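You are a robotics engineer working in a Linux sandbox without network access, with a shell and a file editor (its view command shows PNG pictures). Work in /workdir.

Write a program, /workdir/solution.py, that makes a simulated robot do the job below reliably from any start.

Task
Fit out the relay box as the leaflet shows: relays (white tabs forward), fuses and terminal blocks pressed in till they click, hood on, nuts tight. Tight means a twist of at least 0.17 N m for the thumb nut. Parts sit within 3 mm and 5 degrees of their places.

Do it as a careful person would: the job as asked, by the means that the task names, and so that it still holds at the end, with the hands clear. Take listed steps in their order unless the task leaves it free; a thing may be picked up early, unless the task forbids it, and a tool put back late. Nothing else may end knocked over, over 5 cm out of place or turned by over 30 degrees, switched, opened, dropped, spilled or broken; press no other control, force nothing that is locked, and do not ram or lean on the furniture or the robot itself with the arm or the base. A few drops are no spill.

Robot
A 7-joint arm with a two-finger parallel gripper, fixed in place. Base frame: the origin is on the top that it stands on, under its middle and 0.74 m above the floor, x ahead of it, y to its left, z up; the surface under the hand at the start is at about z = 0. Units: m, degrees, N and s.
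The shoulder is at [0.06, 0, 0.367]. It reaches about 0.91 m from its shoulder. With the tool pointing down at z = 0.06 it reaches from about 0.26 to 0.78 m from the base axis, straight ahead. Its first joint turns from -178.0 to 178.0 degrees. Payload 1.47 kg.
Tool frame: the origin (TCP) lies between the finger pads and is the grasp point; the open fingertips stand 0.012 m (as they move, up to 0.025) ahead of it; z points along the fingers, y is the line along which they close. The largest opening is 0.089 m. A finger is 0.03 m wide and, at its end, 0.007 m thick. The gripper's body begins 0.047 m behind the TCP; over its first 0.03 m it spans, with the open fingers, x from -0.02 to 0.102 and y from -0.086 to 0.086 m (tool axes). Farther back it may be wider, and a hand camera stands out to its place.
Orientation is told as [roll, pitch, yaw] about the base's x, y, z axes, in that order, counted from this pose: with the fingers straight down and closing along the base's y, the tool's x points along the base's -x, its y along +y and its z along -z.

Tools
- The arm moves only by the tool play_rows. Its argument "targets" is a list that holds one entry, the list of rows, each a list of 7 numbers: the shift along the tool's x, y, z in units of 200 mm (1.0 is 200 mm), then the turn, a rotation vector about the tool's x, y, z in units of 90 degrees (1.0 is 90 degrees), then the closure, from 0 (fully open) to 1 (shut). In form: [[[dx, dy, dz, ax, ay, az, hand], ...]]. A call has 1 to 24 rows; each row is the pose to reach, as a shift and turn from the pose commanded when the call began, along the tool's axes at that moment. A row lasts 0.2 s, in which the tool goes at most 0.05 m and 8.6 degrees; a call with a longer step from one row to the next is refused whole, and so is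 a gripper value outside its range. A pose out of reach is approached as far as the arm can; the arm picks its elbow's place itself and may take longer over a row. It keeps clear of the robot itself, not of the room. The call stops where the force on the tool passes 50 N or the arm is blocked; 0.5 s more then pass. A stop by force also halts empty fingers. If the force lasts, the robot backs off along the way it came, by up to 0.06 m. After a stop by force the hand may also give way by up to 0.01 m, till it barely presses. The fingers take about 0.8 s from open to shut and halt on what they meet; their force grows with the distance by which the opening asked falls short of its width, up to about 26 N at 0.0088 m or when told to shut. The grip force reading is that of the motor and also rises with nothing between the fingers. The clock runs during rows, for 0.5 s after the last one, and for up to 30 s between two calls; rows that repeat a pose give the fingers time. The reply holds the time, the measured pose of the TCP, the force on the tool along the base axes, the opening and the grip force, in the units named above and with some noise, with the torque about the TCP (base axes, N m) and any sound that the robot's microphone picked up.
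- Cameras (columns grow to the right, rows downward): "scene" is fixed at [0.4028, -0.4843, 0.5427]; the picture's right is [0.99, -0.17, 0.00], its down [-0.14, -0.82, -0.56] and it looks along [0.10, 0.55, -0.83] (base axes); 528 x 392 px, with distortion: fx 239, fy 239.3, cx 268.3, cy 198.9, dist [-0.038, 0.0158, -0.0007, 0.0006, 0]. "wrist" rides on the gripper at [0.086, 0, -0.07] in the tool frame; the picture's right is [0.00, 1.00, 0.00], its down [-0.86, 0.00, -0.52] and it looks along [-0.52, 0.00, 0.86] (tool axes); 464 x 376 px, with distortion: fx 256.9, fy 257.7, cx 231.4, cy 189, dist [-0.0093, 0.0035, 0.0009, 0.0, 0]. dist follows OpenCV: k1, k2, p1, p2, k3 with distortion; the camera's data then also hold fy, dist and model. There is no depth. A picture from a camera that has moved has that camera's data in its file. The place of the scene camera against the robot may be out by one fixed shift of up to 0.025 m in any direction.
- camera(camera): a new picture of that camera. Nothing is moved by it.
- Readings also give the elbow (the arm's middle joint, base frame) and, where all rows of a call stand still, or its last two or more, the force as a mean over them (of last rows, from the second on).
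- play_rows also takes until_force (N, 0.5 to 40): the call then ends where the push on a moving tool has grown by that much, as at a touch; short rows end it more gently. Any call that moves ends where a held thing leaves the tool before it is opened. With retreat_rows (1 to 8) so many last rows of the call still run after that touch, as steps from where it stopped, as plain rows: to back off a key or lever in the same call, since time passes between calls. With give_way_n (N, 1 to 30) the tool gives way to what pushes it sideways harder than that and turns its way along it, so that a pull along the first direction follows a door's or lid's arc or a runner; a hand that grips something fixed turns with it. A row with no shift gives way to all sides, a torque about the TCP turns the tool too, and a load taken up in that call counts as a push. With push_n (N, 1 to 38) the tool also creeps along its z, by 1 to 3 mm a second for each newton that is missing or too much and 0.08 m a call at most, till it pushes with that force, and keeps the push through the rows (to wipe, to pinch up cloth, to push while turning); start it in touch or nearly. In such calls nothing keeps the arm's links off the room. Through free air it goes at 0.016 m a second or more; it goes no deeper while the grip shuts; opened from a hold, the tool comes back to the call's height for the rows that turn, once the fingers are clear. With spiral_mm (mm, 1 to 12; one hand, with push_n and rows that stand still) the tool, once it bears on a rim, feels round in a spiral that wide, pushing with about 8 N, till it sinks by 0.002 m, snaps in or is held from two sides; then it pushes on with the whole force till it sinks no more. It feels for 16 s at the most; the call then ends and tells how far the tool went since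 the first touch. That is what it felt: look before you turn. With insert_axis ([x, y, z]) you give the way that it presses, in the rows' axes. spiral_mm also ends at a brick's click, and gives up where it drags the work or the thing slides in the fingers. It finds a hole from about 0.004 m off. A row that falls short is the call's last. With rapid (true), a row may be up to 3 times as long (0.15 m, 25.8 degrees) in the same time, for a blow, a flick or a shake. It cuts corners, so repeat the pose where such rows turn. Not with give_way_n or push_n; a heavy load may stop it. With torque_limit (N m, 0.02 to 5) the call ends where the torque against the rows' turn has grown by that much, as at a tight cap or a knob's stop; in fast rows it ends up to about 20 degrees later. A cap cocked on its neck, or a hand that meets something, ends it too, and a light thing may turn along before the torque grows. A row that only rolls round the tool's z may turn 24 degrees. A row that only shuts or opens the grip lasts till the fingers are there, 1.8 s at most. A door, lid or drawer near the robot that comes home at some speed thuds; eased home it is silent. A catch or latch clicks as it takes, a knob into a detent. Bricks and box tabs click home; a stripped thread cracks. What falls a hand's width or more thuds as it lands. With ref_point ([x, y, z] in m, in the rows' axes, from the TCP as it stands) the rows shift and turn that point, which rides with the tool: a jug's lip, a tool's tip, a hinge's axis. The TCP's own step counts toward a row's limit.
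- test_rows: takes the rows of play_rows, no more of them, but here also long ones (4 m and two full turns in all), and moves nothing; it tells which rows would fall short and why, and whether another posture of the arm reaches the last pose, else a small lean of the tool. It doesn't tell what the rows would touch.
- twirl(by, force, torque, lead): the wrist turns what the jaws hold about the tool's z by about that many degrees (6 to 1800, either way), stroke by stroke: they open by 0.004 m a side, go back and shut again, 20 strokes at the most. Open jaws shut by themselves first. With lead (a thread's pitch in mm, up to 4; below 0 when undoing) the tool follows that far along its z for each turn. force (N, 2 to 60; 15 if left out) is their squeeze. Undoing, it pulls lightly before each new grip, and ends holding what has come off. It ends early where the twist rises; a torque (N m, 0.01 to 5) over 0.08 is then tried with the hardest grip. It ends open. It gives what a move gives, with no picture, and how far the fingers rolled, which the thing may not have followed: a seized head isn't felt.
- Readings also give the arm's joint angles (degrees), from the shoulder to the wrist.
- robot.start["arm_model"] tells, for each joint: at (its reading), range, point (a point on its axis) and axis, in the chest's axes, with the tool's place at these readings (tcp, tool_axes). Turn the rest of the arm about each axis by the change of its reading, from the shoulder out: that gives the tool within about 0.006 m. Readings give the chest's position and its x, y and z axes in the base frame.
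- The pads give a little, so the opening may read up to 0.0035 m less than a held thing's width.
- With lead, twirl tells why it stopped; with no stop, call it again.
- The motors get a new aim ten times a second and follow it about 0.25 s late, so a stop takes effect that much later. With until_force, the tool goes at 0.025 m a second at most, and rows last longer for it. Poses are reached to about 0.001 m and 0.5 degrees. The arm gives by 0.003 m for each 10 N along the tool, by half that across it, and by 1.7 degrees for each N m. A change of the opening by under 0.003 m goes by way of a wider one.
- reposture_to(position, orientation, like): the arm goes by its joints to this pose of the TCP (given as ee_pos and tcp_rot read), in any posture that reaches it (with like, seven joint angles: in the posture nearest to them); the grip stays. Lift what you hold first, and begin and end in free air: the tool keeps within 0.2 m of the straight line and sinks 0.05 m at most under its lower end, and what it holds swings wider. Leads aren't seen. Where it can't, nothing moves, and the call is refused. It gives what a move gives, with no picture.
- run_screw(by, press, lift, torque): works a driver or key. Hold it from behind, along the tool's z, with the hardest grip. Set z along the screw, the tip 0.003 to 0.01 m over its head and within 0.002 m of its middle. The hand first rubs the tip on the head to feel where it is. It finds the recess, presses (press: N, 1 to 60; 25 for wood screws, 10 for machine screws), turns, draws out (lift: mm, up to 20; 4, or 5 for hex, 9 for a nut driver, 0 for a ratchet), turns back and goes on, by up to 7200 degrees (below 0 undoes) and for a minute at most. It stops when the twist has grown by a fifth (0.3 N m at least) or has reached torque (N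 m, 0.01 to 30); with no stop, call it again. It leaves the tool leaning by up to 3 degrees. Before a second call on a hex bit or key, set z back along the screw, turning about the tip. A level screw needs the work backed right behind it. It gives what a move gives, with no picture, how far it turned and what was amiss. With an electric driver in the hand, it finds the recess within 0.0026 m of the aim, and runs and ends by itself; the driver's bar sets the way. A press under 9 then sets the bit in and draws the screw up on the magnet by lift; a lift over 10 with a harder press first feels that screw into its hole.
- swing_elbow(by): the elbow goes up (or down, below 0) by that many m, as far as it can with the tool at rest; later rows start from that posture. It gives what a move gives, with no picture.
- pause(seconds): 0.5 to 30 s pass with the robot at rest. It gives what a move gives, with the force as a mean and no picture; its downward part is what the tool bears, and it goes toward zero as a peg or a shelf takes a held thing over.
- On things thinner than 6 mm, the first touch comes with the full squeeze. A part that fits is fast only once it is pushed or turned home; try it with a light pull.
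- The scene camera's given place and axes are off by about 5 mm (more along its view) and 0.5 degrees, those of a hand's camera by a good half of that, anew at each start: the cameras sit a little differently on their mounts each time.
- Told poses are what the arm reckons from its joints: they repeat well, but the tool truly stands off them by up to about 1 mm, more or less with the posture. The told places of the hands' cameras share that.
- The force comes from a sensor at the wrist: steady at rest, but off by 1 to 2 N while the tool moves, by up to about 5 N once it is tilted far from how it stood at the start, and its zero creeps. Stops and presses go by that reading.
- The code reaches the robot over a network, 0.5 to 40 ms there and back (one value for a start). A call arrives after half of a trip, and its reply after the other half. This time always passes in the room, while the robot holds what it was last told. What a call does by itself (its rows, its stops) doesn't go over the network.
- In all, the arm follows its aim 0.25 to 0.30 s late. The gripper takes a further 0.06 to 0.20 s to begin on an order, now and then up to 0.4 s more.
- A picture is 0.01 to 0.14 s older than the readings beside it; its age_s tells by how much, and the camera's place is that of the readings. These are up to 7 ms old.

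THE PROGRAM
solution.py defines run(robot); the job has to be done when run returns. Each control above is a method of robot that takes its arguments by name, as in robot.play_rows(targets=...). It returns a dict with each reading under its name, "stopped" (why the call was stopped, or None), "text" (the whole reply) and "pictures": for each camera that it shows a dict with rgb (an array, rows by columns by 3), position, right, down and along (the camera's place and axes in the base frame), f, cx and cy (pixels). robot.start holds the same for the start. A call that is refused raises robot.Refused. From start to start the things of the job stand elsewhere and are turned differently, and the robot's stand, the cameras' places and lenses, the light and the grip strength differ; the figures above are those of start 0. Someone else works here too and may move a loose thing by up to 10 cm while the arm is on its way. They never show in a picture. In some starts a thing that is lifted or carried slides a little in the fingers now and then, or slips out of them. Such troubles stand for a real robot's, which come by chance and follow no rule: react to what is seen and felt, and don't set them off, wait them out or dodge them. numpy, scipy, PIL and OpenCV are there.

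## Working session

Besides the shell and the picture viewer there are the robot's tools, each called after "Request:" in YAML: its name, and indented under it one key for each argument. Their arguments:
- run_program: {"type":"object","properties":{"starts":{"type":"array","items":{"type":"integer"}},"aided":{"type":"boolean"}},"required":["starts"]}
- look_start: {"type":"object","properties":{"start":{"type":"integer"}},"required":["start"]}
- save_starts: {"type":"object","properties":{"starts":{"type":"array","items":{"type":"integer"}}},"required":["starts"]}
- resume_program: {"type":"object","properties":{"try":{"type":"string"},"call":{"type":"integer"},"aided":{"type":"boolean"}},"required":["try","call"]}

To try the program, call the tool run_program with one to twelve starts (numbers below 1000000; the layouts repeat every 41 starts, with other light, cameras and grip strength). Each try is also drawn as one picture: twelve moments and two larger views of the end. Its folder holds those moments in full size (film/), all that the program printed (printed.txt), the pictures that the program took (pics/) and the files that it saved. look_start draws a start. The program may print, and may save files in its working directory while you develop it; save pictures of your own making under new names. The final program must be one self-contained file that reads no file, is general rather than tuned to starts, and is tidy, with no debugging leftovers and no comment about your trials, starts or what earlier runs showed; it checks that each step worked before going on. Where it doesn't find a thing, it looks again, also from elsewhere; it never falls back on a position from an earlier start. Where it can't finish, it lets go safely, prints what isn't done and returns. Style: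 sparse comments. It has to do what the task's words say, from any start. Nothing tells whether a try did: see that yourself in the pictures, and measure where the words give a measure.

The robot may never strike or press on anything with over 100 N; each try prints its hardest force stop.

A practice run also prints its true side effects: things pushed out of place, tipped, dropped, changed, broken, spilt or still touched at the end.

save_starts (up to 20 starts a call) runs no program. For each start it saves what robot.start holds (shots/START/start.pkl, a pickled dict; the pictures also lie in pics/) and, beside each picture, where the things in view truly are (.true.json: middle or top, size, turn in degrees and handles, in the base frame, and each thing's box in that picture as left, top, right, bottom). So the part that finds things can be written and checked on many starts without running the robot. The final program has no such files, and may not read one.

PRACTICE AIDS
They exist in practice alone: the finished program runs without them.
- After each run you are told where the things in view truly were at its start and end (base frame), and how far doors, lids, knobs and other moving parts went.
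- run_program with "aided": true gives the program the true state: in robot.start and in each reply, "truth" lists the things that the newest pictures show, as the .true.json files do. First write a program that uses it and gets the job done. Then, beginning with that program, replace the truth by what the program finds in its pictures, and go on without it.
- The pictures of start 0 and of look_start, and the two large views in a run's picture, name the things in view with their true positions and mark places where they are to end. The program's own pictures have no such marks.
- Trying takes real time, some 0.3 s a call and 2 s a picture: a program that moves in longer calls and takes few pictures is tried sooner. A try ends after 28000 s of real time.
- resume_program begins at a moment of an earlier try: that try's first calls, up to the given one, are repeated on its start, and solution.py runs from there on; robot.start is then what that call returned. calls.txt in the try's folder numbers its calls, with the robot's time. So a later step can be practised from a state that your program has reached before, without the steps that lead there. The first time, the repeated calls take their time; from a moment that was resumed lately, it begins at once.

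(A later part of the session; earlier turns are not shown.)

```bash
cd /workdir && cmp solution.py runs/030_start297/solution.py && echo same; grep -n "^import\|^from" solution.py; grep -n -i "open(\|imread\|imwrite\|pickle\|truth\|sleep\|debug\|TODO" solution.py; echo ---; grep -n "#" solution.py; echo ---; grep -n "print(" solution.py; echo ---; for d in runs/030_start*; do echo "$d: $(grep -c 'left the tool' $d/printed.txt) slips, $(grep -c 'grasp missed' $d/printed.txt) missed, $(tail -1 $d/printed.txt)"; done
```

```text
same
5:import re
6:from collections import namedtuple
7:from contextlib import suppress
8:from itertools import islice, product
10:import cv2
11:import numpy as np
12:from scipy.spatial import ConvexHull
13:from scipy.spatial.transform import Rotation
1345:            middle, todo = low + share * (high - low), high - low > 0.4 * MM
1347:            free[todo] = shape.gap(pose @ self.at(index[todo], middle[todo]), obstacles, MM) > 0.4 * MM
1348:            low, high = np.where(free & todo, middle, low), np.where(free, high, middle)
---
29:# ---------------------------------------------------------------- geometry
185:# ---------------------------------------------------------------- the robot
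518:# ---------------------------------------------------------------- the things
569:# Outlines of the open fingers, as the wrist camera sees them.
574:# The fixture, in the frame of the box: x to the right, y to the back, z up from the table.
594:# The tub, the label feeder and its label, the blocks beside it, the wall and what hangs on it.
662:# ---------------------------------------------------------------- pictures
1026:# ---------------------------------------------------------------- the bench
1279:# ---------------------------------------------------------------- planning grasps
1446:# ---------------------------------------------------------------- the job
1630:        weight = 0 if part.colour == "white" else 0.5  # in the shade of the hand, white is no guide
---
1811:                print(f"{part}: {trouble}")
1844:            print(f"Stopped: {trouble}")
1846:    print(f"Not fitted: {', '.join(undone)}" if undone else "The relay box is fitted out.")
---
runs/030_start286: 0 slips, 0 missed, The relay box is fitted out.
runs/030_start287: 3 slips, 0 missed, The relay box is fitted out.
runs/030_start288: 0 slips, 0 missed, The relay box is fitted out.
runs/030_start289: 2 slips, 1 missed, The relay box is fitted out.
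runs/030_start290: 0 slips, 0 missed, The relay box is fitted out.
runs/030_start291: 0 slips, 0 missed, The relay box is fitted out.
runs/030_start292: 0 slips, 0 missed, The relay box is fitted out.
runs/030_start293: 0 slips, 0 missed, The relay box is fitted out.
runs/030_start294: 0 slips, 0 missed, The relay box is fitted out.
runs/030_start295: 0 slips, 0 missed, The relay box is fitted out.
runs/030_start296: 0 slips, 1 missed, The relay box is fitted out.
runs/030_start297: 0 slips, 0 missed, The relay box is fitted out.
```

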